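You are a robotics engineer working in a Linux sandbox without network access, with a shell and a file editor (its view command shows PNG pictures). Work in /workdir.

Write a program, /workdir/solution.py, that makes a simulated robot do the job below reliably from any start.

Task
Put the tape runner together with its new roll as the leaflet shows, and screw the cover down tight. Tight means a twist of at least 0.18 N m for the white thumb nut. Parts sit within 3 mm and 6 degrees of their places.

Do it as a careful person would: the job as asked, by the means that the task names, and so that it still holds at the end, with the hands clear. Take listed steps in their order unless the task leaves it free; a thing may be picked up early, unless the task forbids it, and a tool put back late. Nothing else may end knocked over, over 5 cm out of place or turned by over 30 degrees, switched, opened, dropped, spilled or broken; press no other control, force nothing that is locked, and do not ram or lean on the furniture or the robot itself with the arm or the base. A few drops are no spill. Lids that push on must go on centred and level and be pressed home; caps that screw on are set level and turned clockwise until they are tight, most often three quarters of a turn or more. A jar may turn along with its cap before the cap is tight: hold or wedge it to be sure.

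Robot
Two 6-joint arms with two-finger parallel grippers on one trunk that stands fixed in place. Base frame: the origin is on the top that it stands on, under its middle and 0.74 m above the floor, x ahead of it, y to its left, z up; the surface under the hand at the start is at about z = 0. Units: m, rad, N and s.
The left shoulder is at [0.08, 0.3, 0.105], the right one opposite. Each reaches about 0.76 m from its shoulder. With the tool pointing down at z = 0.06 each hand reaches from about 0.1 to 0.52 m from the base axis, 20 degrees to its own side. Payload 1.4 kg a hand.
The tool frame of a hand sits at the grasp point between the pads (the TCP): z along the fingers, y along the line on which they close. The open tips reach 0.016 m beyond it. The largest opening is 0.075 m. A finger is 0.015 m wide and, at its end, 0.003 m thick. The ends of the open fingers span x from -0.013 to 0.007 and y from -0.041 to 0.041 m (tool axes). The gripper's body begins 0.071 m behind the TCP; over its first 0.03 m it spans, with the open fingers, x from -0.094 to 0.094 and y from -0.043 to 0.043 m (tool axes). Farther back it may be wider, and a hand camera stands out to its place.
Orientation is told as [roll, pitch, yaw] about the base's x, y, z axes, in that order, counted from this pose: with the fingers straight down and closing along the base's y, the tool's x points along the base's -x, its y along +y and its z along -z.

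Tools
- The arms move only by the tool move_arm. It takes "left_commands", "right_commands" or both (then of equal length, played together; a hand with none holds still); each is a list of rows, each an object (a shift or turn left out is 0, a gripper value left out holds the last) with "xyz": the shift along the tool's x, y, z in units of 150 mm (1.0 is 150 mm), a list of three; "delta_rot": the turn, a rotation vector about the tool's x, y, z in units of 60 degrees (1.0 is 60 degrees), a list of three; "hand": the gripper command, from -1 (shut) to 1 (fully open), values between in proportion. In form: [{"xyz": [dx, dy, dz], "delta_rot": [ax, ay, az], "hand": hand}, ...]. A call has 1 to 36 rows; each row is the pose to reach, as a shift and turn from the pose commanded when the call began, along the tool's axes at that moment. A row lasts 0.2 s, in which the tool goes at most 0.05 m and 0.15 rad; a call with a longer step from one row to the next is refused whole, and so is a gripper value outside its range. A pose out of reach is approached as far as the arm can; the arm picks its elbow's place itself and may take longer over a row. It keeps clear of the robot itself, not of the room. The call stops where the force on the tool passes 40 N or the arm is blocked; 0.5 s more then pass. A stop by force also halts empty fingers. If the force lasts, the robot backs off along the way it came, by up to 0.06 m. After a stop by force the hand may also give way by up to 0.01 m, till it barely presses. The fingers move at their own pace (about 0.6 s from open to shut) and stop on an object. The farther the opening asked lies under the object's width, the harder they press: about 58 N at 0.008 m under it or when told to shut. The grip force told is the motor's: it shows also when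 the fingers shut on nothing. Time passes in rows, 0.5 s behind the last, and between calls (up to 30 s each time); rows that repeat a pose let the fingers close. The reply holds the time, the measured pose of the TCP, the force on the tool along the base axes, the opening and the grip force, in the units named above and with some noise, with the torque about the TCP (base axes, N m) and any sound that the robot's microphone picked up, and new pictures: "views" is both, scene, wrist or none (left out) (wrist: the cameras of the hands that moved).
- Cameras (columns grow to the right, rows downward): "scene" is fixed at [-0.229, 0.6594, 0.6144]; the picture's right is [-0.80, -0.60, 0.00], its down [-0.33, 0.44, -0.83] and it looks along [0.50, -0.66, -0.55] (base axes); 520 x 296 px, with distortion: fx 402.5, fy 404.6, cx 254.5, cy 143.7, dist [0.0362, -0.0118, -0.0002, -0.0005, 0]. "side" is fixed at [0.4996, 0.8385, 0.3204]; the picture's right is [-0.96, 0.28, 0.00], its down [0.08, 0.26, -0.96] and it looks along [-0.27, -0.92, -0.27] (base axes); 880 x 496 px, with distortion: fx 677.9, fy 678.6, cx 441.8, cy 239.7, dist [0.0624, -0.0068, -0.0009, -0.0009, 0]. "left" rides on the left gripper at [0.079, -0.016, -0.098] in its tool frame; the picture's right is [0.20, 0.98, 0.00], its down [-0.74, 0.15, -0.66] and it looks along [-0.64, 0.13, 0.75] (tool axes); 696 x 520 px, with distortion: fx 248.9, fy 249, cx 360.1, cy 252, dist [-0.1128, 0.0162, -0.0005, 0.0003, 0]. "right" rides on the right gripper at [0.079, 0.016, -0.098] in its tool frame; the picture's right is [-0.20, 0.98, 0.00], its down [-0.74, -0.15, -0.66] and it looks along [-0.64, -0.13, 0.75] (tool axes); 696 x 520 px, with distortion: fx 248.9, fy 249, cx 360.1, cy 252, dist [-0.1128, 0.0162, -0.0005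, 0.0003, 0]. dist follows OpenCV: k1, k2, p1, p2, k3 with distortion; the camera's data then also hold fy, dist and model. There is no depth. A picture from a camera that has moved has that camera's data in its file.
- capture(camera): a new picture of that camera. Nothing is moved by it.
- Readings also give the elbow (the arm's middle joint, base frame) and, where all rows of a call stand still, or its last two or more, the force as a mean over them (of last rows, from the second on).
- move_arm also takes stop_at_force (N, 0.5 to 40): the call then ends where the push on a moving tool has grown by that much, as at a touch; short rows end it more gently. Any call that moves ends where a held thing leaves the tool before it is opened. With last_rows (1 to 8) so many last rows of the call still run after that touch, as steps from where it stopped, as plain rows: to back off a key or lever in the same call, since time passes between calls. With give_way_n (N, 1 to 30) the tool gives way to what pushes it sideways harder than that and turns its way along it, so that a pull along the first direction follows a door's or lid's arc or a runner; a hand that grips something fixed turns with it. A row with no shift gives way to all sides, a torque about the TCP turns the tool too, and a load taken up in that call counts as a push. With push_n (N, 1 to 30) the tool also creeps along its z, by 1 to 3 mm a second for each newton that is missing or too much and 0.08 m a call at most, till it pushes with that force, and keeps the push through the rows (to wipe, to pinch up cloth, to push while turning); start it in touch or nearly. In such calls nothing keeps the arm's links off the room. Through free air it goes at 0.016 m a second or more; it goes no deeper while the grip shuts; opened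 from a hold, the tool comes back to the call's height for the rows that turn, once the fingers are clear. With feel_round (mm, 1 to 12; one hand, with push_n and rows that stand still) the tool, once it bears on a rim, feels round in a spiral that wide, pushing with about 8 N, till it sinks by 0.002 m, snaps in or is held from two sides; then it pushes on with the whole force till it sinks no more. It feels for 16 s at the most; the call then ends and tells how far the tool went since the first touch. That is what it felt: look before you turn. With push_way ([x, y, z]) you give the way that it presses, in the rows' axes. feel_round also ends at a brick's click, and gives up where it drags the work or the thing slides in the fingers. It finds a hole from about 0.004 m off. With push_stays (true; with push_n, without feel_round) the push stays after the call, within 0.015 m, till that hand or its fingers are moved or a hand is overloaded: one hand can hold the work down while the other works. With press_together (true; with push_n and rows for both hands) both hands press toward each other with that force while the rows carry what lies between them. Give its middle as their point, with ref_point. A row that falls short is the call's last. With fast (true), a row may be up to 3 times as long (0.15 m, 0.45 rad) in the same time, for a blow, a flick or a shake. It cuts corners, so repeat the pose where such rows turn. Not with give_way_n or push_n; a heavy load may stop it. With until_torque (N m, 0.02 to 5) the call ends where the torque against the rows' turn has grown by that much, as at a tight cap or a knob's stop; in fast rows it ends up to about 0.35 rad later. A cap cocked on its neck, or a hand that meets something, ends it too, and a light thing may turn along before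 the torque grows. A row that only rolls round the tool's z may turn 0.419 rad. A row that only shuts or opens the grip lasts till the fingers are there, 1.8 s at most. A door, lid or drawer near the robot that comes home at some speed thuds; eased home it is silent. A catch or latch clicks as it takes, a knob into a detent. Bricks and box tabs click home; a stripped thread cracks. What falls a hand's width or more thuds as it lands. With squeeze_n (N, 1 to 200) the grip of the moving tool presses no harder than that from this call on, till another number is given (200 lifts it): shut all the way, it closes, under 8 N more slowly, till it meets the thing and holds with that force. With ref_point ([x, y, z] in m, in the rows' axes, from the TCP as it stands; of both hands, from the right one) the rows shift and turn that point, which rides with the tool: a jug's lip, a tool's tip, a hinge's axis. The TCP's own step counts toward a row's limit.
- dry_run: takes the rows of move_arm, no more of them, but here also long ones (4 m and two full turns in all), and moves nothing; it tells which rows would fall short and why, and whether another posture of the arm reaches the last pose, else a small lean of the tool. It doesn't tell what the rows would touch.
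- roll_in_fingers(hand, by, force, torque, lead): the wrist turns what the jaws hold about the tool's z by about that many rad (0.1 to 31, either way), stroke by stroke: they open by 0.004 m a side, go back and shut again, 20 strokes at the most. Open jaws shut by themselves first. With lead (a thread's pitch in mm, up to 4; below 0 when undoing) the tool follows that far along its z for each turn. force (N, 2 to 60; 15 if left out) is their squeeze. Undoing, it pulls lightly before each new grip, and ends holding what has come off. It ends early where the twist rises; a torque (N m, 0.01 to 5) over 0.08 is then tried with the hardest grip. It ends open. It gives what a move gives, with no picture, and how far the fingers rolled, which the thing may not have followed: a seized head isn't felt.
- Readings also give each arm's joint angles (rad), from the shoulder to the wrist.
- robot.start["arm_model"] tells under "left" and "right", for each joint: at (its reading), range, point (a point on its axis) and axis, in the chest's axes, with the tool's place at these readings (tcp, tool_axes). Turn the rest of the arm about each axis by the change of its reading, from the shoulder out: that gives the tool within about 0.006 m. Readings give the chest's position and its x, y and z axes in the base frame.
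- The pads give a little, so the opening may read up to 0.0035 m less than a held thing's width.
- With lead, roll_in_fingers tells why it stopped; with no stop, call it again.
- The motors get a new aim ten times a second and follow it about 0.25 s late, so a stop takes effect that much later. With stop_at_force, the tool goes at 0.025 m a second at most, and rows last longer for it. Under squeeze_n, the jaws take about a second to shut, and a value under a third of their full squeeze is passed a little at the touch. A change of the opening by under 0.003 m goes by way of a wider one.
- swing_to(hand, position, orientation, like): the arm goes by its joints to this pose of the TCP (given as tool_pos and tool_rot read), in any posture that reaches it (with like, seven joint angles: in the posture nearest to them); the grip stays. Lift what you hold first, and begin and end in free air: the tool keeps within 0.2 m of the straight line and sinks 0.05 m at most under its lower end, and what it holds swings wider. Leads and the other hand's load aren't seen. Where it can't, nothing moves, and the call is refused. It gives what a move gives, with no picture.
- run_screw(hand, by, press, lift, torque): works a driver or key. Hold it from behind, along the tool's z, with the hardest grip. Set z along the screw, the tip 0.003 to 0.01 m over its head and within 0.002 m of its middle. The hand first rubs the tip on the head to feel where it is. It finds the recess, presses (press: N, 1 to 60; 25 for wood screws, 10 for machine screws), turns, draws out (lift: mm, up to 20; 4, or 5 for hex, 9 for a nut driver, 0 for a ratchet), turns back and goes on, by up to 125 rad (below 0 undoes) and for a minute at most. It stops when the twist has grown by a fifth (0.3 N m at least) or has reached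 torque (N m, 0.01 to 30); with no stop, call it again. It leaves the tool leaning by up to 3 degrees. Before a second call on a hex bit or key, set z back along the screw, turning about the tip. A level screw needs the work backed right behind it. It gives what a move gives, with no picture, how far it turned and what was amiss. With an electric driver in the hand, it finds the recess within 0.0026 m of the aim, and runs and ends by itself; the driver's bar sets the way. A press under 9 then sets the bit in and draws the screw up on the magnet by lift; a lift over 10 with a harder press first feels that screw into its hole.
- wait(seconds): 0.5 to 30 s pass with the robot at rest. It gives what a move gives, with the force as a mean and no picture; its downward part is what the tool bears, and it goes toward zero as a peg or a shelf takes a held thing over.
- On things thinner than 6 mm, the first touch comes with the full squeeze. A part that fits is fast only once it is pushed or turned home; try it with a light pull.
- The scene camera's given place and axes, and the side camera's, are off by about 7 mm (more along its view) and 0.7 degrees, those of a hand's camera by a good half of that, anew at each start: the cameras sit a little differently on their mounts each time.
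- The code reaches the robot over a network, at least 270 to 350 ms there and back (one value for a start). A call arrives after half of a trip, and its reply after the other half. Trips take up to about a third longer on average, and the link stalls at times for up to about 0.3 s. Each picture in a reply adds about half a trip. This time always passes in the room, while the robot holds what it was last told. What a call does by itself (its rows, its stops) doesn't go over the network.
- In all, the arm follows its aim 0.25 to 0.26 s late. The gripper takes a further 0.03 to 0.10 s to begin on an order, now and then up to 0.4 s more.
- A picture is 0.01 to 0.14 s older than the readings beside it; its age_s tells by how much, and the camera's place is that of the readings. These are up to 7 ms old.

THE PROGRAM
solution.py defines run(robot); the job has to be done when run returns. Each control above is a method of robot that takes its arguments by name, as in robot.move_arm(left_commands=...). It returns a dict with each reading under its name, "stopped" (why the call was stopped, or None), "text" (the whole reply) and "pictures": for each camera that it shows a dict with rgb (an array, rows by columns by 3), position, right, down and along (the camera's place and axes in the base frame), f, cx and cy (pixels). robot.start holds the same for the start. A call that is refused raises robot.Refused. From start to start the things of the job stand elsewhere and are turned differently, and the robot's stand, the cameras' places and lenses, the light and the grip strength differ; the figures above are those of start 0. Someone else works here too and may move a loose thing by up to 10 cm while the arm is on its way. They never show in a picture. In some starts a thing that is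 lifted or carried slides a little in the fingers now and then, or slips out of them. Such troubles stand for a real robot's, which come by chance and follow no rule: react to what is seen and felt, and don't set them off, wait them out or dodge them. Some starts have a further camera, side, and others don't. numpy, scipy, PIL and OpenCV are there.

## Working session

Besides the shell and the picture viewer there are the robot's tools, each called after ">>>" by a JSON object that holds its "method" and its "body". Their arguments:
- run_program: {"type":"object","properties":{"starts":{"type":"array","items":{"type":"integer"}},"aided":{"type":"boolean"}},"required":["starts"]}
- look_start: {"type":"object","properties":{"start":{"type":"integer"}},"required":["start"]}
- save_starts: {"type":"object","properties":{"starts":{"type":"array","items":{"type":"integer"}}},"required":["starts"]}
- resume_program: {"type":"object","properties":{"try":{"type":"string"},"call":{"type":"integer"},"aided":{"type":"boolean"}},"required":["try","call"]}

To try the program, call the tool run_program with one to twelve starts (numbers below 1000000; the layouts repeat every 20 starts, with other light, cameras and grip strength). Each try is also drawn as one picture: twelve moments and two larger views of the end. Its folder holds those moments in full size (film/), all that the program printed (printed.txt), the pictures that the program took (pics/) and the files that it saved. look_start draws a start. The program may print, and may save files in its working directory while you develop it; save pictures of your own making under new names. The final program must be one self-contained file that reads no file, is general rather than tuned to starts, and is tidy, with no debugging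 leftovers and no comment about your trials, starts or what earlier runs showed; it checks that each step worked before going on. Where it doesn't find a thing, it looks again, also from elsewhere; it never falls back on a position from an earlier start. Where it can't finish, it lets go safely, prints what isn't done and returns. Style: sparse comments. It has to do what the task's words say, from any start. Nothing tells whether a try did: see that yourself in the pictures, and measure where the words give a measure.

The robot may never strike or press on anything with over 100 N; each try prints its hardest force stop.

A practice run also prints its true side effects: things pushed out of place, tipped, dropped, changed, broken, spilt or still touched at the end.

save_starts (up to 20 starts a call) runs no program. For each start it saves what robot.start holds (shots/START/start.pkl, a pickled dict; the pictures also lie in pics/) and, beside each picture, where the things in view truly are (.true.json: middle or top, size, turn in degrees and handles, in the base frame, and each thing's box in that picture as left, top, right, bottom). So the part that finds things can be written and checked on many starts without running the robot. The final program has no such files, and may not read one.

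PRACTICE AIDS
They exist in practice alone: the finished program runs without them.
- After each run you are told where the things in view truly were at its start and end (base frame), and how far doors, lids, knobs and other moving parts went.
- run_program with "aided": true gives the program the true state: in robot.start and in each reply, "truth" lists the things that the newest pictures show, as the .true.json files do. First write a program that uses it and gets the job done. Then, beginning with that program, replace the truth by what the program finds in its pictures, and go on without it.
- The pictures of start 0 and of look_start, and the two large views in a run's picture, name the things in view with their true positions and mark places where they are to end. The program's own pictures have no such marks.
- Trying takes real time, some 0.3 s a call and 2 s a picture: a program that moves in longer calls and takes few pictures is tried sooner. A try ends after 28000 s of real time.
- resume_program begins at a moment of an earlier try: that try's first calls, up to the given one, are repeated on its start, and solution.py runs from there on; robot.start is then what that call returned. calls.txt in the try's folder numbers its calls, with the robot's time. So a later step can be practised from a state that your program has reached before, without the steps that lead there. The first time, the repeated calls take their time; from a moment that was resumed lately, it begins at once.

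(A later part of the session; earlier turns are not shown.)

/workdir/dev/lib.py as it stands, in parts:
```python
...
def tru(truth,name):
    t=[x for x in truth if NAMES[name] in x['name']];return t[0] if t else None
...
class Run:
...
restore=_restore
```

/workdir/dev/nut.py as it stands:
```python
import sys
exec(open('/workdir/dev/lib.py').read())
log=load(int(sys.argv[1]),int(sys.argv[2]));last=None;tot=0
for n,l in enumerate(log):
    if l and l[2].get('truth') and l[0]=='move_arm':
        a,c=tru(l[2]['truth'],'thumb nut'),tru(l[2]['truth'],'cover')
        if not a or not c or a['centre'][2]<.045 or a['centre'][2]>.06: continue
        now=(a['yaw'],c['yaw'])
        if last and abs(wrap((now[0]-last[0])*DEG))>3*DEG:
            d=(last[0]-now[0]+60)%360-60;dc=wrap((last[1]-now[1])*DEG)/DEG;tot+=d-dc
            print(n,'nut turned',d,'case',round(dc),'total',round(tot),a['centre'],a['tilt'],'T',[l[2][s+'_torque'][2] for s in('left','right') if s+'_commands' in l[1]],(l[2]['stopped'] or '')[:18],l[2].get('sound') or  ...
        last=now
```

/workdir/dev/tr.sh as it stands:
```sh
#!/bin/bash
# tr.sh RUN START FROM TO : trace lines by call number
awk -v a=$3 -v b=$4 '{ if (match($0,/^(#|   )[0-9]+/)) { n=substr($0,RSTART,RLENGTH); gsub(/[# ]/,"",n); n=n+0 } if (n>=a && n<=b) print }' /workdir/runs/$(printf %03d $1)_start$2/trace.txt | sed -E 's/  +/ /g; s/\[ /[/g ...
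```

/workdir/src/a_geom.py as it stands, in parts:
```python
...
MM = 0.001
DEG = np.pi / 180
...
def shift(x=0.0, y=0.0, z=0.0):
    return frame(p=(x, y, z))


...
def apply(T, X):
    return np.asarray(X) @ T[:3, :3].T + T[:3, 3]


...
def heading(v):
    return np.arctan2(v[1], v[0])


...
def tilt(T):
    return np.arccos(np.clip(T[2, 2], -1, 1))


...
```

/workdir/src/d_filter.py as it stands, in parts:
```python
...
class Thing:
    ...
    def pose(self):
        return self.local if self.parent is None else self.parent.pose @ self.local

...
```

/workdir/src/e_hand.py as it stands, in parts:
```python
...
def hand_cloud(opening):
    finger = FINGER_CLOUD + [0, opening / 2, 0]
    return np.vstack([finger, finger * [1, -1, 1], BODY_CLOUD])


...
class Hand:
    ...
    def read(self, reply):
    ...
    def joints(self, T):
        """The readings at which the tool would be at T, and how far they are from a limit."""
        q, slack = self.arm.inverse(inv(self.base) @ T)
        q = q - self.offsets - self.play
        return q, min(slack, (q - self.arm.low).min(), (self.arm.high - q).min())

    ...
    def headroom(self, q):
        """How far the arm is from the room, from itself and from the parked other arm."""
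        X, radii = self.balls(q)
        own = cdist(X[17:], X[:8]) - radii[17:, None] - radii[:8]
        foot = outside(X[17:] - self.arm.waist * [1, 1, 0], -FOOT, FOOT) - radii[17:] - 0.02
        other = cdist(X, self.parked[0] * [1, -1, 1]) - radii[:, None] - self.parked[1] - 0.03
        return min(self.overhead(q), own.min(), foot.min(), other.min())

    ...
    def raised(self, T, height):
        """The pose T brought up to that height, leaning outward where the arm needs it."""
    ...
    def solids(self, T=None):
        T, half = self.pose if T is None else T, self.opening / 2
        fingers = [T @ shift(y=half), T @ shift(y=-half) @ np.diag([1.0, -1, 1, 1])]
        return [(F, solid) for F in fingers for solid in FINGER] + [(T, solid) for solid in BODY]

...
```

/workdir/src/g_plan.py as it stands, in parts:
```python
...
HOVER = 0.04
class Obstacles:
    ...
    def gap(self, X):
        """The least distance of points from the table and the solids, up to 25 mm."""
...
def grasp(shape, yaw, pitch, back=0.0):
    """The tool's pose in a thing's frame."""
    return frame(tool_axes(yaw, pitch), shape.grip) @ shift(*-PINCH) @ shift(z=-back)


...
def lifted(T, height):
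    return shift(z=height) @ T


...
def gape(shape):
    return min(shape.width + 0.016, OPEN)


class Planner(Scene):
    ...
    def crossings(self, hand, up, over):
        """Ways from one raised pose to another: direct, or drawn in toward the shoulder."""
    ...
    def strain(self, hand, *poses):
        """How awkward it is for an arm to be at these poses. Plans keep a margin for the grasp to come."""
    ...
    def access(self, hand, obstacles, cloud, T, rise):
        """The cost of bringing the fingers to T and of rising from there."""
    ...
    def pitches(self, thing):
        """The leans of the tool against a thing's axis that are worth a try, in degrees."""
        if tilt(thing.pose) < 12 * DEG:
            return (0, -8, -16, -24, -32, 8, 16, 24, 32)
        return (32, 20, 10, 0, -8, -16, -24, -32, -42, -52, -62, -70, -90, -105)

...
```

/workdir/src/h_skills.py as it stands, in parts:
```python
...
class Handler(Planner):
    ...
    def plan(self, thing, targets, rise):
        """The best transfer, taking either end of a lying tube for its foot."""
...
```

View /tmp/a.png

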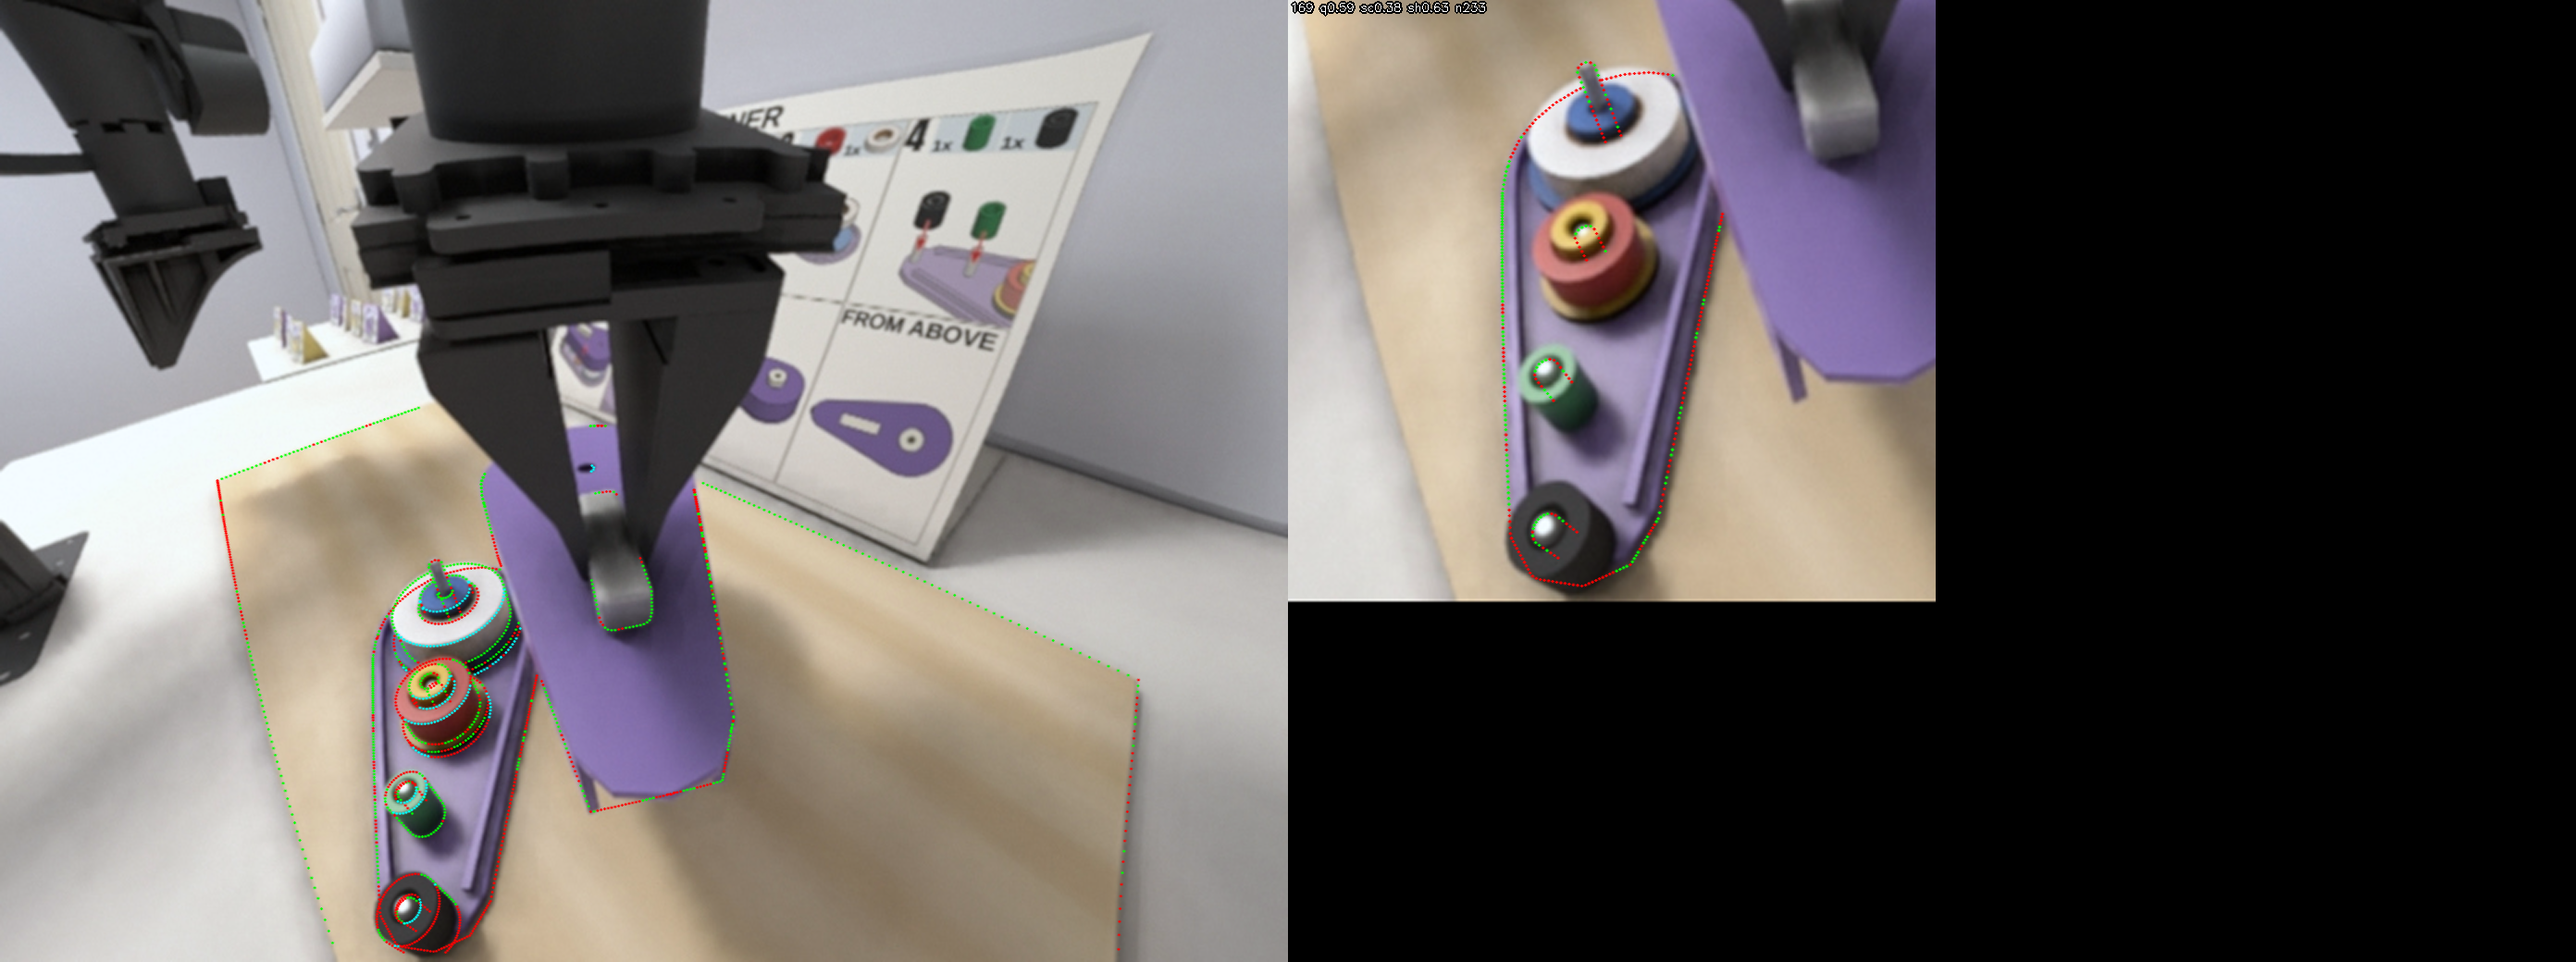

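```bash
cd /workdir/dev; export OMP_NUM_THREADS=1; cat > /tmp/t.py <<'E'
exec(open('/workdir/dev/lib.py').read())
np.set_printoptions(precision=3,suppress=True)
R=Run(24,69)
sc=R.sc;restore(sc,R.states[('at',341)])
t=sc.nut;print(t.pose,t.stale,t.known,tilt(t.pose)/DEG,t.middle, sc.hands[1].arm.waist)
print(tru(R.log[341][2]['truth'],'thumb nut'))
for o in sc.things: print(o.name,o.middle)
hand=sc.hands[1];shape,T=t.shape,t.pose
obstacles, cloud = sc.obstacles(hand, t, others=False), hand_cloud(gape(shape))
own = Obstacles([(lifted(pose, 1), solid) for pose, solid in t.solids()])
yaws = np.arange(24) * 15 * DEG+ heading(T[2, :2])
for pitch in sc.pitches(t):
  for k,yaw in enumerate(yaws):
    for back in (0,2*MM,4*MM):
        G=grasp(shape,yaw,pitch*DEG,back)
        if abs((T@G)[2,1])>.4: continue
        P=T@G;q,sl=hand.joints(P)
        if sl<0: continue
        print(pitch,k,back,'roll %.2f'%P[2,1],'pitch %.0f yaw %.0f'%(np.arcsin(P[2,0])/DEG,heading(-P[:2,0])/DEG),'slack %.2f room %.3f strain %.1f'%(sl,hand.headroom(q),sc.strain(hand,P)),'gap %.1f own %.1f'%(obstacles.gap(apply(P,cloud))/MM,own.gap(apply(lifted(P,1),cloud))/MM),'acc %.1f'%sc.access(hand,obstacles,cloud,P,.025))
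E
python /tmp/t.py | head -120; cat t_plan.py
```

```text
[[ 0.778 -0.193 -0.598  0.232]
 [-0.063  0.923 -0.38  -0.212]
 [ 0.625  0.333  0.706  0.001]
 [ 0.     0.     0.     1.   ]] False True 45.08196243220953 [ 0.228 -0.215  0.006] [ 0.06  -0.3    0.064]
{'name': 'white thumb nut', 'centre': [0.223, -0.218, 0.011], 'size': [0.028, 0.028, 0.014], 'yaw': 7.0, 'tilt': 37, 'foot_top_z': [-0.005, 0.027]}
cover [0.291 0.007 0.036]
case [0.291 0.006 0.032]
large wheel [0.314 0.042 0.025]
small wheel [0.286 0.001 0.027]
tape roll [0.314 0.041 0.025]
spool [0.286 0.001 0.026]
guide roller [ 0.26  -0.03   0.025]
nose roller [ 0.246 -0.061  0.024]
thumb nut [ 0.228 -0.215  0.006]
32 0 0 roll 0.00 pitch -13 yaw 32 slack 0.57 room -0.005 strain inf gap 0.0 own 8.0 acc inf
32 0 0.002 roll 0.00 pitch -13 yaw 32 slack 0.57 room -0.005 strain inf gap 2.0 own 8.0 acc inf
32 0 0.004 roll 0.00 pitch -13 yaw 32 slack 0.57 room -0.004 strain inf gap 3.9 own 8.0 acc inf
32 1 0 roll -0.18 pitch -12 yaw 45 slack 0.54 room -0.008 strain inf gap -4.2 own 8.0 acc inf
32 1 0.002 roll -0.18 pitch -12 yaw 45 slack 0.55 room -0.009 strain inf gap -2.3 own 8.0 acc inf
32 1 0.004 roll -0.18 pitch -12 yaw 45 slack 0.55 room -0.009 strain inf gap -0.4 own 8.0 acc inf
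32 2 0 roll -0.35 pitch -8 yaw 58 slack 0.51 room -0.012 strain inf gap -7.7 own 8.0 acc inf
32 2 0.002 roll -0.35 pitch -8 yaw 58 slack 0.51 room -0.012 strain inf gap -5.9 own 8.0 acc inf
32 2 0.004 roll -0.35 pitch -8 yaw 58 slack 0.52 room -0.013 strain inf gap -4.0 own 8.0 acc inf
32 22 0 roll 0.35 pitch -8 yaw 7 slack 0.57 room 0.003 strain inf gap -7.7 own 8.0 acc inf
32 22 0.002 roll 0.35 pitch -8 yaw 7 slack 0.57 room 0.003 strain inf gap -5.9 own 8.0 acc inf
32 22 0.004 roll 0.35 pitch -8 yaw 7 slack 0.58 room 0.003 strain inf gap -4.0 own 8.0 acc inf
32 23 0 roll 0.18 pitch -12 yaw 19 slack 0.57 room -0.001 strain inf gap -4.2 own 8.0 acc inf
32 23 0.002 roll 0.18 pitch -12 yaw 19 slack 0.58 room -0.001 strain inf gap -2.3 own 8.0 acc inf
32 23 0.004 roll 0.18 pitch -12 yaw 19 slack 0.58 room -0.001 strain inf gap -0.4 own 8.0 acc inf
20 0 0 roll 0.00 pitch -25 yaw 32 slack 0.39 room -0.037 strain inf gap -3.1 own 8.0 acc inf
20 0 0.002 roll 0.00 pitch -25 yaw 32 slack 0.39 room -0.037 strain inf gap -4.0 own 8.0 acc inf
20 0 0.004 roll 0.00 pitch -25 yaw 32 slack 0.40 room -0.037 strain inf gap -4.8 own 8.0 acc inf
20 1 0 roll -0.18 pitch -24 yaw 48 slack 0.37 room -0.039 strain inf gap -9.4 own 8.0 acc inf
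20 1 0.002 roll -0.18 pitch -24 yaw 48 slack 0.37 room -0.039 strain inf gap -10.2 own 8.0 acc inf
20 1 0.004 roll -0.18 pitch -24 yaw 48 slack 0.38 room -0.040 strain inf gap -11.0 own 8.0 acc inf
20 2 0 roll -0.35 pitch -20 yaw 62 slack 0.34 room -0.033 strain inf gap -12.3 own 8.0 acc inf
20 2 0.002 roll -0.35 pitch -20 yaw 62 slack 0.34 room -0.033 strain inf gap -13.2 own 8.0 acc inf
20 2 0.004 roll -0.35 pitch -20 yaw 62 slack 0.35 room -0.034 strain inf gap -14.2 own 8.0 acc inf
20 22 0 roll 0.35 pitch -20 yaw 3 slack 0.39 room -0.016 strain inf gap -8.8 own 8.0 acc inf
20 22 0.002 roll 0.35 pitch -20 yaw 3 slack 0.39 room -0.017 strain inf gap -7.1 own 8.0 acc inf
20 22 0.004 roll 0.35 pitch -20 yaw 3 slack 0.40 room -0.017 strain inf gap -6.7 own 8.0 acc inf
20 23 0 roll 0.18 pitch -24 yaw 17 slack 0.40 room -0.028 strain inf gap -5.3 own 8.0 acc inf
20 23 0.002 roll 0.18 pitch -24 yaw 17 slack 0.40 room -0.028 strain inf gap -4.7 own 8.0 acc inf
20 23 0.004 roll 0.18 pitch -24 yaw 17 slack 0.40 room -0.028 strain inf gap -5.4 own 8.0 acc inf
10 0 0 roll 0.00 pitch -35 yaw 32 slack 0.25 room -0.042 strain inf gap -13.2 own 8.0 acc inf
10 0 0.002 roll 0.00 pitch -35 yaw 32 slack 0.25 room -0.044 strain inf gap -14.4 own 8.0 acc inf
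10 0 0.004 roll 0.00 pitch -35 yaw 32 slack 0.25 room -0.046 strain inf gap -15.5 own 8.0 acc inf
10 1 0 roll -0.18 pitch -33 yaw 50 slack 0.23 room -0.037 strain inf gap -20.3 own 8.0 acc inf
10 1 0.002 roll -0.18 pitch -33 yaw 50 slack 0.23 room -0.039 strain inf gap -21.5 own 8.0 acc inf
10 1 0.004 roll -0.18 pitch -33 yaw 50 slack 0.24 room -0.040 strain inf gap -22.6 own 8.0 acc inf
10 2 0 roll -0.35 pitch -29 yaw 67 slack 0.20 room -0.023 strain inf gap -11.8 own 8.0 acc inf
10 2 0.002 roll -0.35 pitch -29 yaw 67 slack 0.21 room -0.024 strain inf gap -12.7 own 8.0 acc inf
10 2 0.004 roll -0.35 pitch -29 yaw 67 slack 0.21 room -0.025 strain inf gap -13.6 own 8.0 acc inf
10 22 0 roll 0.35 pitch -29 yaw -2 slack 0.24 room -0.019 strain inf gap -18.7 own 8.0 acc inf
10 22 0.002 roll 0.35 pitch -29 yaw -2 slack 0.25 room -0.020 strain inf gap -19.4 own 8.0 acc inf
10 22 0.004 roll 0.35 pitch -29 yaw -2 slack 0.25 room -0.021 strain inf gap -20.1 own 8.0 acc inf
10 23 0 roll 0.18 pitch -33 yaw 15 slack 0.25 room -0.034 strain inf gap -13.7 own 8.0 acc inf
10 23 0.002 roll 0.18 pitch -33 yaw 15 slack 0.25 room -0.035 strain inf gap -14.7 own 8.0 acc inf
10 23 0.004 roll 0.18 pitch -33 yaw 15 slack 0.26 room -0.036 strain inf gap -15.8 own 8.0 acc inf
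0 0 0 roll 0.00 pitch -45 yaw 32 slack 0.10 room -0.041 strain inf gap -18.7 own 8.0 acc inf
0 0 0.002 roll 0.00 pitch -45 yaw 32 slack 0.11 room -0.043 strain inf gap -20.0 own 8.0 acc inf
0 0 0.004 roll 0.00 pitch -45 yaw 32 slack 0.11 room -0.044 strain inf gap -21.1 own 8.0 acc inf
0 1 0 roll -0.18 pitch -43 yaw 53 slack 0.10 room -0.030 strain inf gap -21.0 own 8.0 acc inf
0 1 0.002 roll -0.18 pitch -43 yaw 53 slack 0.10 room -0.031 strain inf gap -22.4 own 8.0 acc inf
0 1 0.004 roll -0.18 pitch -43 yaw 53 slack 0.10 room -0.032 strain inf gap -23.8 own 8.0 acc inf
0 2 0 roll -0.35 pitch -38 yaw 72 slack 0.08 room -0.015 strain inf gap -9.8 own 8.0 acc inf
0 2 0.002 roll -0.35 pitch -38 yaw 72 slack 0.08 room -0.016 strain inf gap -8.4 own 8.0 acc inf
0 2 0.004 roll -0.35 pitch -38 yaw 72 slack 0.09 room -0.017 strain inf gap -7.0 own 8.0 acc inf
0 22 0 roll 0.35 pitch -38 yaw -7 slack 0.10 room -0.035 strain inf gap -21.4 own 8.0 acc inf
0 22 0.002 roll 0.35 pitch -38 yaw -7 slack 0.10 room -0.034 strain inf gap -22.8 own 8.0 acc inf
0 22 0.004 roll 0.35 pitch -38 yaw -7 slack 0.11 room -0.032 strain inf gap -24.3 own 8.0 acc inf
0 23 0 roll 0.18 pitch -43 yaw 12 slack 0.11 room -0.045 strain inf gap -20.3 own 8.0 acc inf
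0 23 0.002 roll 0.18 pitch -43 yaw 12 slack 0.11 room -0.043 strain inf gap -21.6 own 8.0 acc inf
0 23 0.004 roll 0.18 pitch -43 yaw 12 slack 0.11 room -0.042 strain inf gap -23.0 own 8.0 acc inf
-8 0 0.002 roll 0.00 pitch -53 yaw 32 slack 0.00 room -0.047 strain inf gap -21.0 own 8.0 acc inf
-8 0 0.004 roll 0.00 pitch -53 yaw 32 slack 0.01 room -0.047 strain inf gap -19.8 own 8.0 acc inf
-8 1 0.002 roll -0.18 pitch -51 yaw 56 slack 0.00 room -0.033 strain inf gap -25.6 own 8.0 acc inf
-8 1 0.004 roll -0.18 pitch -51 yaw 56 slack 0.01 room -0.034 strain inf gap -24.4 own 8.0 acc inf
-8 2 0.004 roll -0.35 pitch -45 yaw 77 slack 0.00 room -0.015 strain inf gap -23.2 own 8.0 acc inf
-8 22 0.004 roll 0.35 pitch -45 yaw -12 slack 0.00 room -0.047 strain inf gap -23.2 own 8.0 acc inf
-8 23 0.002 roll 0.18 pitch -51 yaw 8 slack 0.00 room -0.047 strain inf gap -25.6 own 8.0 acc inf
-8 23 0.004 roll 0.18 pitch -51 yaw 8 slack 0.01 room -0.047 strain inf gap -24.4 own 8.0 acc inf
# offline planning on true layouts: can every part be taken, and how?
from lib import *
import json,sys,time
np.set_printoptions(precision=1,suppress=True,linewidth=200)
R=Run(20,47);sc=R.sc;restore(sc,R.states[('at',153)]);h=sc.hands[1];t=R.thing('nose')
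for targets,rise in ((partial(sc.seating,t),sc.rise(t)),(partial(sc.spots,t),.02)):
    t0=time.time();c,hand,G,T=sc.plan(t,targets,rise);print(c,time.time()-t0)
    if hand:
        P,Q=t.pose@G,T@G;print(hand.side,np.arcsin(P[2,0])/DEG,heading(-P[:2,0])/DEG,T[:3,3],hand.headroom(hand.joints(P)[0]))
        print(len(sc.route(hand,P@shift(z=-HOVER),.034) or []))
ob=sc.obstacles(h,t,others=False);cl=hand_cloud(gape(t.shape))
for p in (0,8,16,24,32):
    row=[]
    for y in range(-90,61,15):
        T=shift(*t.pose[:3,3])@grasp(t.shape,y*DEG,p*DEG);q,s=h.joints(T)
        row.append(f'{h.headroom(q)*1000:.0f}/{ob.gap(apply(T,cl))*1000:.0f}/{sc.access(h,ob,cl,T,.025):.1f}')
    print(p,*row)
```

```bash
cd /workdir/dev; export OMP_NUM_THREADS=1; ./tr.sh 24 75 0 20 200 | head -60; cat > /tmp/t.py <<'E'
exec(open('/workdir/dev/lib.py').read())
np.set_printoptions(precision=3,suppress=True)
R=Run(24,75)
print([k for k in R.states if isinstance(k,tuple)])
sc=R.sc;k=[k for k in R.states if isinstance(k,tuple)][1];restore(sc,R.states[k])
for o in sc.things: print(o.name,o.middle,round(tilt(o.pose)/DEG),o.resting)
c,hand,G,T=sc.plan(sc.case,sc.free_sites,.02)
goal=sc.case.pose@G@shift(z=-HOVER);print(c,hand.side,goal,hand.pose)
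obstacles, cloud = sc.obstacles(hand), sc.cloud(hand, gape(sc.case.shape))
start=hand.pose
for height in np.arange(min(start[2, 3], goal[2, 3]), 0.22, 0.008):
    up, over = hand.raised(start, height), hand.raised(goal, height)
    if up is None or over is None: print('none',height);break
    print('%.3f'%height,[round(obstacles.gap(apply(T, cloud))/MM) for T in (up, over)],[(round(min(hand.headroom(hand.joints(T)[0]) for T in a)/MM),round(min(obstacles.gap(apply(T,cloud)) for T in a)/MM)) for a in sc.crossings(hand,up,over)])
E
python /tmp/t.py | head -120
```

```text
#0 step
#0 survey
 1 mv l n9 at [288. 101. 139.] short [1.7 -0.5 1.1] [0.1 -0.2 -0.5] F[0.2 0.2 0.3] T0.00 w75.1 
 3 mv l n12 at [221. 340. 140.] short [-0.7 -0.2 -0.4] [-0. 0.2 0.6] F[0.7 1. 0.3] T-0.03 w75.1 
 5 mv r n7 at [290. -100. 139.] short [0.2 0. 0.5] [0. -0.4 0.3] F[-0.1 -0.7 -0.7] T-0.02 w75.1 
 7 mv r n12 at [221. -340. 140.] short [-1.2 0. 0.] [0.1 0.3 -0.3] F[1.5 -0.1 0.1] T-0.02 w75.1 
 8 detect cover [295. -261. 38.] tilt2.5
 8 detect case [168. -34. 27.] tilt9.4
 8 detect large wheel [471. 337. 13.] tilt3.6
 8 detect tape roll [347. 41. 15.] tilt0.0r
 8 detect spool [288. 139. 15.] tilt0.0r
 8 detect guide roller [261. -20. 18.] tilt0.0r
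 8 detect nose roller [172. -162. 8.] tilt89.5
 8 detect small wheel [419. 108. 20.] tilt0.0r
 8 detect thumb nut [176. -259. 11.] tilt36.8
#8 step
#8 take_case
#8 take case .
 plan case cost3.2 left pitch 1->0 yaw -93->20 to [336. -65. 8.] 2.4s
Setback: no clear way for the left hand.
#8 recover left
 9 mv l n1 at [218. 329. 142.] short [0. 0.3 0.3] [-0. -0. -0.] F[-0.6 -0.8 -1.] T0.00 w75.1 
#9 recover right
 10 mv r n1 at [222. -350. 140.] short [0.2 -0. 0.3] [-0. -0.1 -0.] F[-0.2 -0.3 -0.8] T0.00 w75.1 
#10 step
#10 take_case
#10 take case .
 plan case cost3.2 left pitch 1->0 yaw -93->20 to [336. -65. 8.] 2.0s
Setback: no clear way for the left hand.
#10 recover left
 11 mv l n1 at [219. 329. 142.] short [-0.2 -0. -0.2] [-0. -0. -0.] F[-0.1 0.8 -1.4] T-0.02 w75.1 
#11 recover right
 12 mv r n1 at [222. -350. 140.] short [0. -0. -0.1] [-0. -0. -0.] F[-0.3 0.2 -0.6] T-0.01 w75.1 
#12 step
#12 take_case
#12 take case .
 plan case cost3.2 left pitch 1->0 yaw -93->20 to [336. -65. 8.] 2.0s
Setback: no clear way for the left hand.
#12 recover left
 13 mv l n1 at [219. 329. 142.] short [-0.1 -0. 0.] [-0. -0. -0.] F[0.1 -0.4 0.2] T0.01 w75.1 
#13 recover right
 14 mv r n1 at [222. -350. 140.] short [0. 0. 0.] [0. 0. 0.] F[-1. -0.3 -0.3] T0.03 w75.1 
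#14 step
#14 take_case
#14 take case .
 plan case cost3.2 left pitch 1->0 yaw -93->20 to [336. -65. 8.] 2.1s
Setback: no clear way for the left hand.
#14 recover left
 15 mv l n1 at [219. 329. 142.] short [-0. -0.1 -0.1] [0. 0. -0.] F[-0.2 0.3 0.4] T-0.02 w75.1 
#15 recover right
 16 mv r n1 at [222. -350. 140.] short [0. 0. 0.] [0. 0. 0.] F[0.9 -0.2 0.3] T-0.01 w75.1 
#16 step
#16 take_case
#16 take case .
 plan case cost3.2 left pitch 1->0 yaw -93->20 to [336. -65. 8.] 2.1s
Setback: no clear way for the left hand.
#16 recover left
 17 mv l n1 at [219. 329. 142.] short [-0.1 -0. 0.] [-0. -0. -0.] F[0.2 0.1 0.4] T-0.01 w75.1 
#17 recover right
 18 mv r n1 at [222. -350. 140.] short [0. 0. 0.] [0. 0. 0.] F[0.2 0.5 -0.1] T0.00 w75.1 
[('at', 0), ('at', 8), ('at', 10), ('at', 12), ('at', 14), ('at', 16), ('at', 18), ('at', 20), ('at', 22)]
cover [ 0.281 -0.25   0.03 ] 0 True
case [ 0.161 -0.022  0.031] 8 False
large wheel [0.48  0.345 0.016] 2 False
small wheel [0.421 0.109 0.021] 0 True
tape roll [0.345 0.046 0.016] 0 True
spool [0.289 0.146 0.016] 0 True
guide roller [ 0.257 -0.013  0.018] 0 True
nose roller [ 0.163 -0.155  0.005] 90 False
thumb nut [ 0.176 -0.259  0.011] 37 False
3.171845002650344 left [[ 0.045  0.99   0.133  0.156]
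 [ 0.999 -0.046  0.005 -0.013]
 [ 0.011  0.133 -0.991  0.075]
 [ 0.     0.     0.     1.   ]] [[-0.976 -0.212 -0.041  0.218]
 [-0.212  0.977 -0.017  0.33 ]
 [ 0.043 -0.008 -0.999  0.142]
 [ 0.     0.     0.     1.   ]]
0.075 [25, -6] [(38, -6), (36, -6), (20, -6), (37, -22), (35, -31)]
0.083 [25, -6] [(38, -6), (36, -6), (21, -6), (37, -22), (35, -31)]
0.091 [25, -6] [(38, -6), (36, -6), (21, -6), (37, -22), (36, -31)]
0.099 [25, -6] [(38, -6), (36, -6), (22, -6), (37, -22), (36, -31)]
0.107 [25, -6] [(38, -6), (36, -6), (23, -6), (37, -22), (36, -31)]
0.115 [25, -6] [(38, -6), (36, -6), (25, -6), (37, -22), (36, -31)]
0.123 [25, -6] [(38, -6), (36, -6), (26, -6), (37, -22), (36, -31)]
0.131 [25, -6] [(38, -6), (36, -6), (27, -6), (37, -22), (36, -31)]
0.139 [25, -6] [(38, -6), (36, -6), (28, -6), (37, -22), (36, -31)]
0.147 [25, -6] [(38, -6), (37, -6), (29, -6), (37, -22), (36, -31)]
0.155 [25, -6] [(39, -6), (37, -6), (38, -22), (37, -31)]
0.163 [25, -6] [(40, -6), (39, -22), (38, -31)]
0.171 [25, -8] [(41, -8), (39, -8), (40, -27), (39, -33)]
0.179 [25, -8] [(42, -8), (40, -8), (41, -27), (40, -33)]
0.187 [25, -15] [(43, -15), (42, -15), (42, -28), (41, -34)]
0.195 [25, -15] [(44, -15), (44, -28), (43, -34)]
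0.203 [25, -15] [(46, -15), (45, -28), (44, -34)]
0.211 [25, -24] [(47, -24), (47, -28), (46, -34)]
0.219 [25, -24] [(49, -24), (48, -28), (47, -34)]
```

```bash
cd /workdir/dev; ./tr.sh 24 66 295 318 200; ./tr.sh 24 66 355 370 200
```

```text
 295 mv l n22 at [316. 46. 65.] short [1. 0.6 -2.4] [0.6 0.1 -0.4] F[-0.2 -2.2 7.2] T0.02 w26.2 
 296 mv l n1 at [316. 46. 65.] short [0.2 0.2 -0.5] [-0. -0. 0.] F[0.4 0.2 2.] T0.00 w26.2 
 297 grip (0.0436,) -> 42.9 F[-0.3 -0.3 -0.3] 
 298 mv l n21 at [314. 43. 66.] short [0.4 0. 0.7] [0. -0. 0.4] F[1.5 -2.3 0.] T0.00 w42.9 
 299 see cover True q0.98 sc0.69 sh0.68 su0 d[-0.2 0.2 0.1] [-0. -0. 0.2] tilt0.6 misfit [1.1 -0. -0.] [-0.1 0.2 -0.]
 299 see thumb nut True q0.99 sc0.63 sh1.00 su1 d[0. 0. 0.5] [-0.1 -0.1 -0.] tilt1.8 misfit [0. 0.7 -5.3] [1.7 0.5 0.]
 300 grip (0,) -> 26.2 F[-1.8 1.7 0.] 
 301 mv l n22 at [314. 46. 66.] short [3.5 0.6 -3.7] [0.5 -0.1 -49.] F[-0.5 -0.4 0.9] T-0.05 w26.2 stopped in row 17 (left hand): the torque grew by the amount asked
 302 mv l n1 at [314. 46. 66.] short [-0. -0.1 0.1] [-0. 0. -0.] F[-0.6 -0.6 0.9] T-0.04 w26.2 
 303 grip (0.0436,) -> 43.4 F[-0.2 0.7 0.5] 
 304 mv l n14 at [314. 43. 65.] short [-0.3 -0.1 1.4] [-0.1 -0.1 -0.2] F[1.4 -1.6 0.1] T0.01 w43.4 
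 305 see cover True q0.97 sc0.66 sh0.68 su0 d[-0. 0.7 0.] [-0. -0. 0.7] tilt0.6 misfit [1.1 -0. -0.] [-0.1 0.2 -0.]
 305 see thumb nut True q0.98 sc0.66 sh1.00 su0 d[-0. 0. 0.4] [0.1 0.1 0.] tilt1.8 misfit [-0. 0.7 -5.7] [1.9 0.4 0.]
 306 grip (0,) -> 26.7 F[-0.4 1. 0.3] 
#306 snug left [316. 45. 44.] . 0.0400
 307 mv l n1 at [313. 43. 65.] short [1.1 0.8 -5.6] [0.1 -0.1 0.] F[2.7 -1. 13.9] T-0.03 w26.7 
 308 mv l n1 at [312. 42. 64.] short [1.7 1.9 -5.6] [0.4 -0.3 -2.1] F[-0.6 1.9 11.1] T0.26 w26.7 
 309 mv l n1 at [310. 41. 64.] short [3.5 3.1 -6.2] [1. -1. -2.2] F[0.2 0.7 11.6] T0.26 w26.7 
 310 mv l n1 at [309. 41. 64.] short [4.8 3.9 -6.6] [0.9 -1. -2.2] F[-0.2 -0.7 12.8] T0.15 w26.6 
 311 mv l n1 at [307. 41. 64.] short [6.1 4.4 -7.2] [1.1 -1.6 -2.7] F[-0.4 -1.1 11.4] T0.22 w26.6 
 312 mv l n1 at [304. 42. 64.] short [9.3 3.5 -7.5] [1.2 -1.9 -2.6] F[-1.7 -1. 13.3] T0.16 w26.6 
 313 mv l n1 at [301. 43. 64.] short [12.5 3. -7.9] [0.8 -2.9 -2.9] F[-1. -2.3 12.8] T0.26 w26.6 
 314 mv l n1 at [299. 44. 64.] short [14.1 2.1 -8.3] [0.7 -3.3 -3.4] F[-4. -1.8 13.4] T0.22 w26.3 
 315 mv l n1 at [297. 46. 64.] short [17. 0.1 -8.7] [0.2 -3.9 -3.2] F[-3.9 -3.3 14.8] T0.24 w26.3 
 316 mv l n1 at [295. 46. 65.] short [1.2 0.5 -1.5] [0.1 -0.2 -0.2] F[-2.4 1.4 1.3] T0.01 w26.3 
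 317 grip (0.0436,) -> 43.3 F[-1. 1.1 -0.3] 
Setback: row 1 steps farther than a row can; nothing moved.
#317 recover left
 318 mv l n5 at [296. 45. 97.] short [-0.3 0.5 2.8] [0.1 0.2 0.] F[0.1 0. -0.8] T-0.02 w43.3 
#318 recover right
 355 see cover True q0.99 sc0.80 sh0.57 su1 d[0.6 0.3 -0.1] [0.2 0.1 1.7] tilt0.3 misfit [1.1 0. 0.] [-0.1 0.2 -0.1]
 355 see thumb nut True q0.97 sc0.63 sh1.00 su0 d[0.1 0. 0.1] [-0. -0.3 0.] tilt1.5 misfit [0.5 0.3 -5.6] [0.9 1.6 0.]
 356 mv l n1 at [293. 44. 64.] short [-0.4 -0.2 1.3] [-0.1 -0. -0.2] F[0.8 -0.5 0.2] T-0.01 w42.9 
 357 mv l n1 at [293. 44. 64.] short [-0.4 -0.2 1.3] [-0.1 -0. -0.2] F[1.9 -0.4 0.4] T-0.04 w42.9 
 358 grip (0,) -> 26.3 F[-1. 0.9 0.2] 
#358 snug left [295. 45. 42.] . 0.0600
 359 mv l n1 at [293. 44. 63.] short [0.2 -0.2 -5.8] [0.3 -0. -0.2] F[3.3 -0.9 13.] T0.00 w26.3 
 360 mv l n1 at [292. 43. 63.] short [0.6 0.5 -5.9] [0.5 -0.4 -3.3] F[0.4 1.1 10.7] T0.35 w26.3 
 361 mv l n1 at [289. 43. 63.] short [3.9 1.3 -6.4] [0.5 -1. -3.2] F[-1.3 1.8 10.8] T0.35 w26.2 
 362 mv l n1 at [288. 43. 63.] short [4.8 1.7 -7.] [0.4 -1.3 -3.2] F[0.7 0.7 10.3] T0.34 w26.2 
 363 mv l n1 at [285. 44. 62.] short [7.9 0.8 -7.1] [0.5 -1.8 -2.9] F[-2.4 -0.5 11.2] T0.19 w26.2 
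 364 mv l n1 at [283. 44. 62.] short [10.2 0.6 -7.6] [0. -2.4 -3.3] F[-2.3 0.1 10.2] T0.31 w26.2 
 365 mv l n1 at [280. 47. 63.] short [12.7 -1.2 -8.1] [-0.3 -3. -3.7] F[-1.5 -0.6 11.2] T0.35 w26.2 
 366 mv l n1 at [279. 50. 63.] short [14.3 -4.2 -8.7] [-0.8 -3.3 -3.3] F[-1.7 -1.5 11.3] T0.21 w26.2 
 367 mv l n1 at [276. 52. 62.] short [17.1 -6.1 -8.8] [-1.6 -3.7 -3.7] F[-4.9 2.5 12.5] T0.36 w26.3 
 368 mv l n1 at [275. 53. 63.] short [1.4 -0.8 -1.3] [0.1 -0.3 -0.] F[-2.5 1.3 0.6] T-0.02 w26.3 
 369 grip (0.0436,) -> 43.3 F[0. 1. 0.6] 
Setback: row 1 steps farther than a row can; nothing moved.
#369 recover left
 370 mv l n5 at [275. 51. 98.] short [0.3 1. 1.5] [0.1 0.1 -0.2] F[0.3 0.3 -0.2] T0.00 w43.3 
#370 recover right
```

```bash
cd /workdir/dev; export OMP_NUM_THREADS=1; for s in 62 63 65 67 68 71 73 76 77; do echo == $s; python nut.py 24 $s | awk '$8>2080' | cut -c1-110; done
```

```text
== 62
285 nut turned 149.0 case 1 total 2081 [0.294, -0.037, 0.051] 0 T [0.05]  
291 nut turned 146.0 case 33 total 2194 [0.292, -0.037, 0.051] 0 T [0.33]  
301 nut turned 7.0 case 6 total 2195 [0.293, -0.041, 0.051] 0 T [0.17]  
302 nut turned 6.0 case 6 total 2195 [0.293, -0.044, 0.051] 0 T [0.31]  
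303 nut turned 6.0 case 6 total 2195 [0.293, -0.047, 0.051] 0 T [0.27]  
304 nut turned 4.0 case 4 total 2195 [0.293, -0.049, 0.051] 0 T [0.23]  
305 nut turned 5.0 case 4 total 2196 [0.291, -0.051, 0.051] 0 T [0.29]  
306 nut turned 6.0 case 6 total 2196 [0.29, -0.055, 0.051] 0 T [0.35]  
323 nut turned 5.0 case 3 total 2198 [0.29, -0.057, 0.051] 0 T [0.19]  
324 nut turned 6.0 case 3 total 2201 [0.29, -0.058, 0.051] 0 T [0.47]  
== 63
383 nut turned 7.0 case 0 total 2085 [0.276, 0.003, 0.051] 0 T [0.02]  
384 nut turned 7.0 case 0 total 2092 [0.276, 0.003, 0.051] 0 T [-0.02]  
385 nut turned 8.0 case 0 total 2100 [0.276, 0.003, 0.051] 0 T [0.01]  
386 nut turned 7.0 case 0 total 2107 [0.276, 0.003, 0.051] 0 T [0.06]  
387 nut turned 8.0 case 0 total 2115 [0.276, 0.003, 0.051] 0 T [0.02]  
394 nut turned 58.0 case 0 total 2173 [0.275, 0.004, 0.051] 0 T [-0.06] stopped in row 11  
402 nut turned 4.0 case 1 total 2176 [0.275, 0.003, 0.051] 0 T [0.24]  
403 nut turned 6.0 case 0 total 2182 [0.275, 0.003, 0.051] 0 T [0.36]  
== 65
334 nut turned 103.0 case 0 total 2174 [0.235, -0.032, 0.051] 0 T [0.01] stopped in row 17  
342 nut turned 5.0 case 1 total 2178 [0.235, -0.032, 0.051] 0 T [0.23]  
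343 nut turned 7.0 case 0 total 2185 [0.235, -0.032, 0.051] 0 T [0.28]  
344 nut turned 7.0 case 1 total 2191 [0.236, -0.033, 0.051] 0 T [0.36]  
== 67
346 nut turned 146.0 case 34 total 2187 [0.292, 0.074, 0.051] 0 T [0.34]  
359 nut turned 6.0 case 3 total 2190 [0.291, 0.073, 0.051] 0 T [0.33]  
379 nut turned 4.0 case 1 total 2193 [0.29, 0.073, 0.051] 0 T [0.39]  
== 68
326 nut turned 136.0 case 1 total 2182 [0.273, -0.073, 0.051] 0 T [-0.04] stopped in row 21  
336 nut turned 6.0 case 1 total 2187 [0.273, -0.074, 0.051] 0 T [0.2]  
337 nut turned 6.0 case 1 total 2192 [0.273, -0.075, 0.051] 0 T [0.29]  
338 nut turned 6.0 case 1 total 2197 [0.273, -0.075, 0.051] 0 T [0.43]  
== 71
393 nut turned 93.0 case -1 total 2173 [0.3, -0.04, 0.051] 0 T [0.0] stopped in row 16  
402 nut turned 5.0 case 0 total 2178 [0.299, -0.041, 0.051] 0 T [0.27]  
403 nut turned 6.0 case 1 total 2183 [0.299, -0.041, 0.051] 0 T [0.4]  
== 73
403 nut turned 8.0 case 0 total 2087 [0.28, 0.054, 0.051] 0 T [0.02]  
404 nut turned 8.0 case 0 total 2095 [0.28, 0.054, 0.051] 0 T [0.05]  
405 nut turned 7.0 case 0 total 2102 [0.28, 0.054, 0.051] 0 T [0.06]  
421 nut turned 7.0 case 0 total 2109 [0.28, 0.054, 0.051] 0 T [0.04]  
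422 nut turned 7.0 case 1 total 2115 [0.28, 0.054, 0.051] 0 T [0.02]  
423 nut turned 7.0 case 0 total 2122 [0.28, 0.054, 0.051] 0 T [0.03]  
424 nut turned 8.0 case 0 total 2130 [0.28, 0.054, 0.051] 0 T [0.05]  
425 nut turned 7.0 case 0 total 2137 [0.279, 0.054, 0.051] 0 T [0.02]  
426 nut turned 8.0 case 0 total 2145 [0.279, 0.054, 0.051] 0 T [0.05]  
427 nut turned 7.0 case 0 total 2152 [0.279, 0.054, 0.051] 0 T [0.04]  
428 nut turned 8.0 case 0 total 2160 [0.279, 0.055, 0.051] 0 T [0.06]  
442 nut turned 6.0 case 0 total 2166 [0.279, 0.054, 0.051] 0 T [0.04]  
443 nut turned 7.0 case 1 total 2172 [0.279, 0.054, 0.051] 0 T [0.12]  
444 nut turned 7.0 case 1 total 2178 [0.278, 0.054, 0.051] 0 T [0.12]  
445 nut turned 7.0 case 2 total 2183 [0.277, 0.054, 0.051] 0 T [0.19]  
446 nut turned 7.0 case 2 total 2188 [0.276, 0.054, 0.051] 0 T [0.3]  
447 nut turned 7.0 case 2 total 2193 [0.274, 0.055, 0.051] 0 T [0.3]  
448 nut turned 8.0 case 3 total 2198 [0.273, 0.055, 0.051] 0 T [0.31]  
449 nut turned 6.0 case 1 total 2203 [0.273, 0.056, 0.051] 0 T [0.46]  
== 76
306 nut turned 135.0 case 0 total 2179 [0.277, -0.074, 0.051] 0 T [-0.04] stopped in row 21  
315 nut turned 5.0 case 0 total 2184 [0.277, -0.074, 0.051] 0 T [0.24]  
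316 nut turned 7.0 case 3 total 2188 [0.277, -0.076, 0.051] 0 T [0.2]  
317 nut turned 7.0 case 2 total 2193 [0.278, -0.077, 0.051] 0 T [0.19]  
318 nut turned 7.0 case 3 total 2197 [0.277, -0.079, 0.051] 0 T [0.23]  
319 nut turned 7.0 case 4 total 2200 [0.277, -0.082, 0.051] 0 T [0.37]  
== 77
329 nut turned 148.0 case 2 total 2143 [0.239, 0.055, 0.051] 0 T [0.07]  
336 nut turned 46.0 case 7 total 2182 [0.234, 0.058, 0.051] 0 T [-0.07] stopped in row 11  
348 nut turned 5.0 case 1 total 2186 [0.234, 0.058, 0.051] 0 T [0.22]  
349 nut turned 7.0 case 1 total 2192 [0.234, 0.058, 0.051] 0 T [0.31]  
350 nut turned 7.0 case 2 total 2197 [0.233, 0.057, 0.051] 0 T [0.39]  
```

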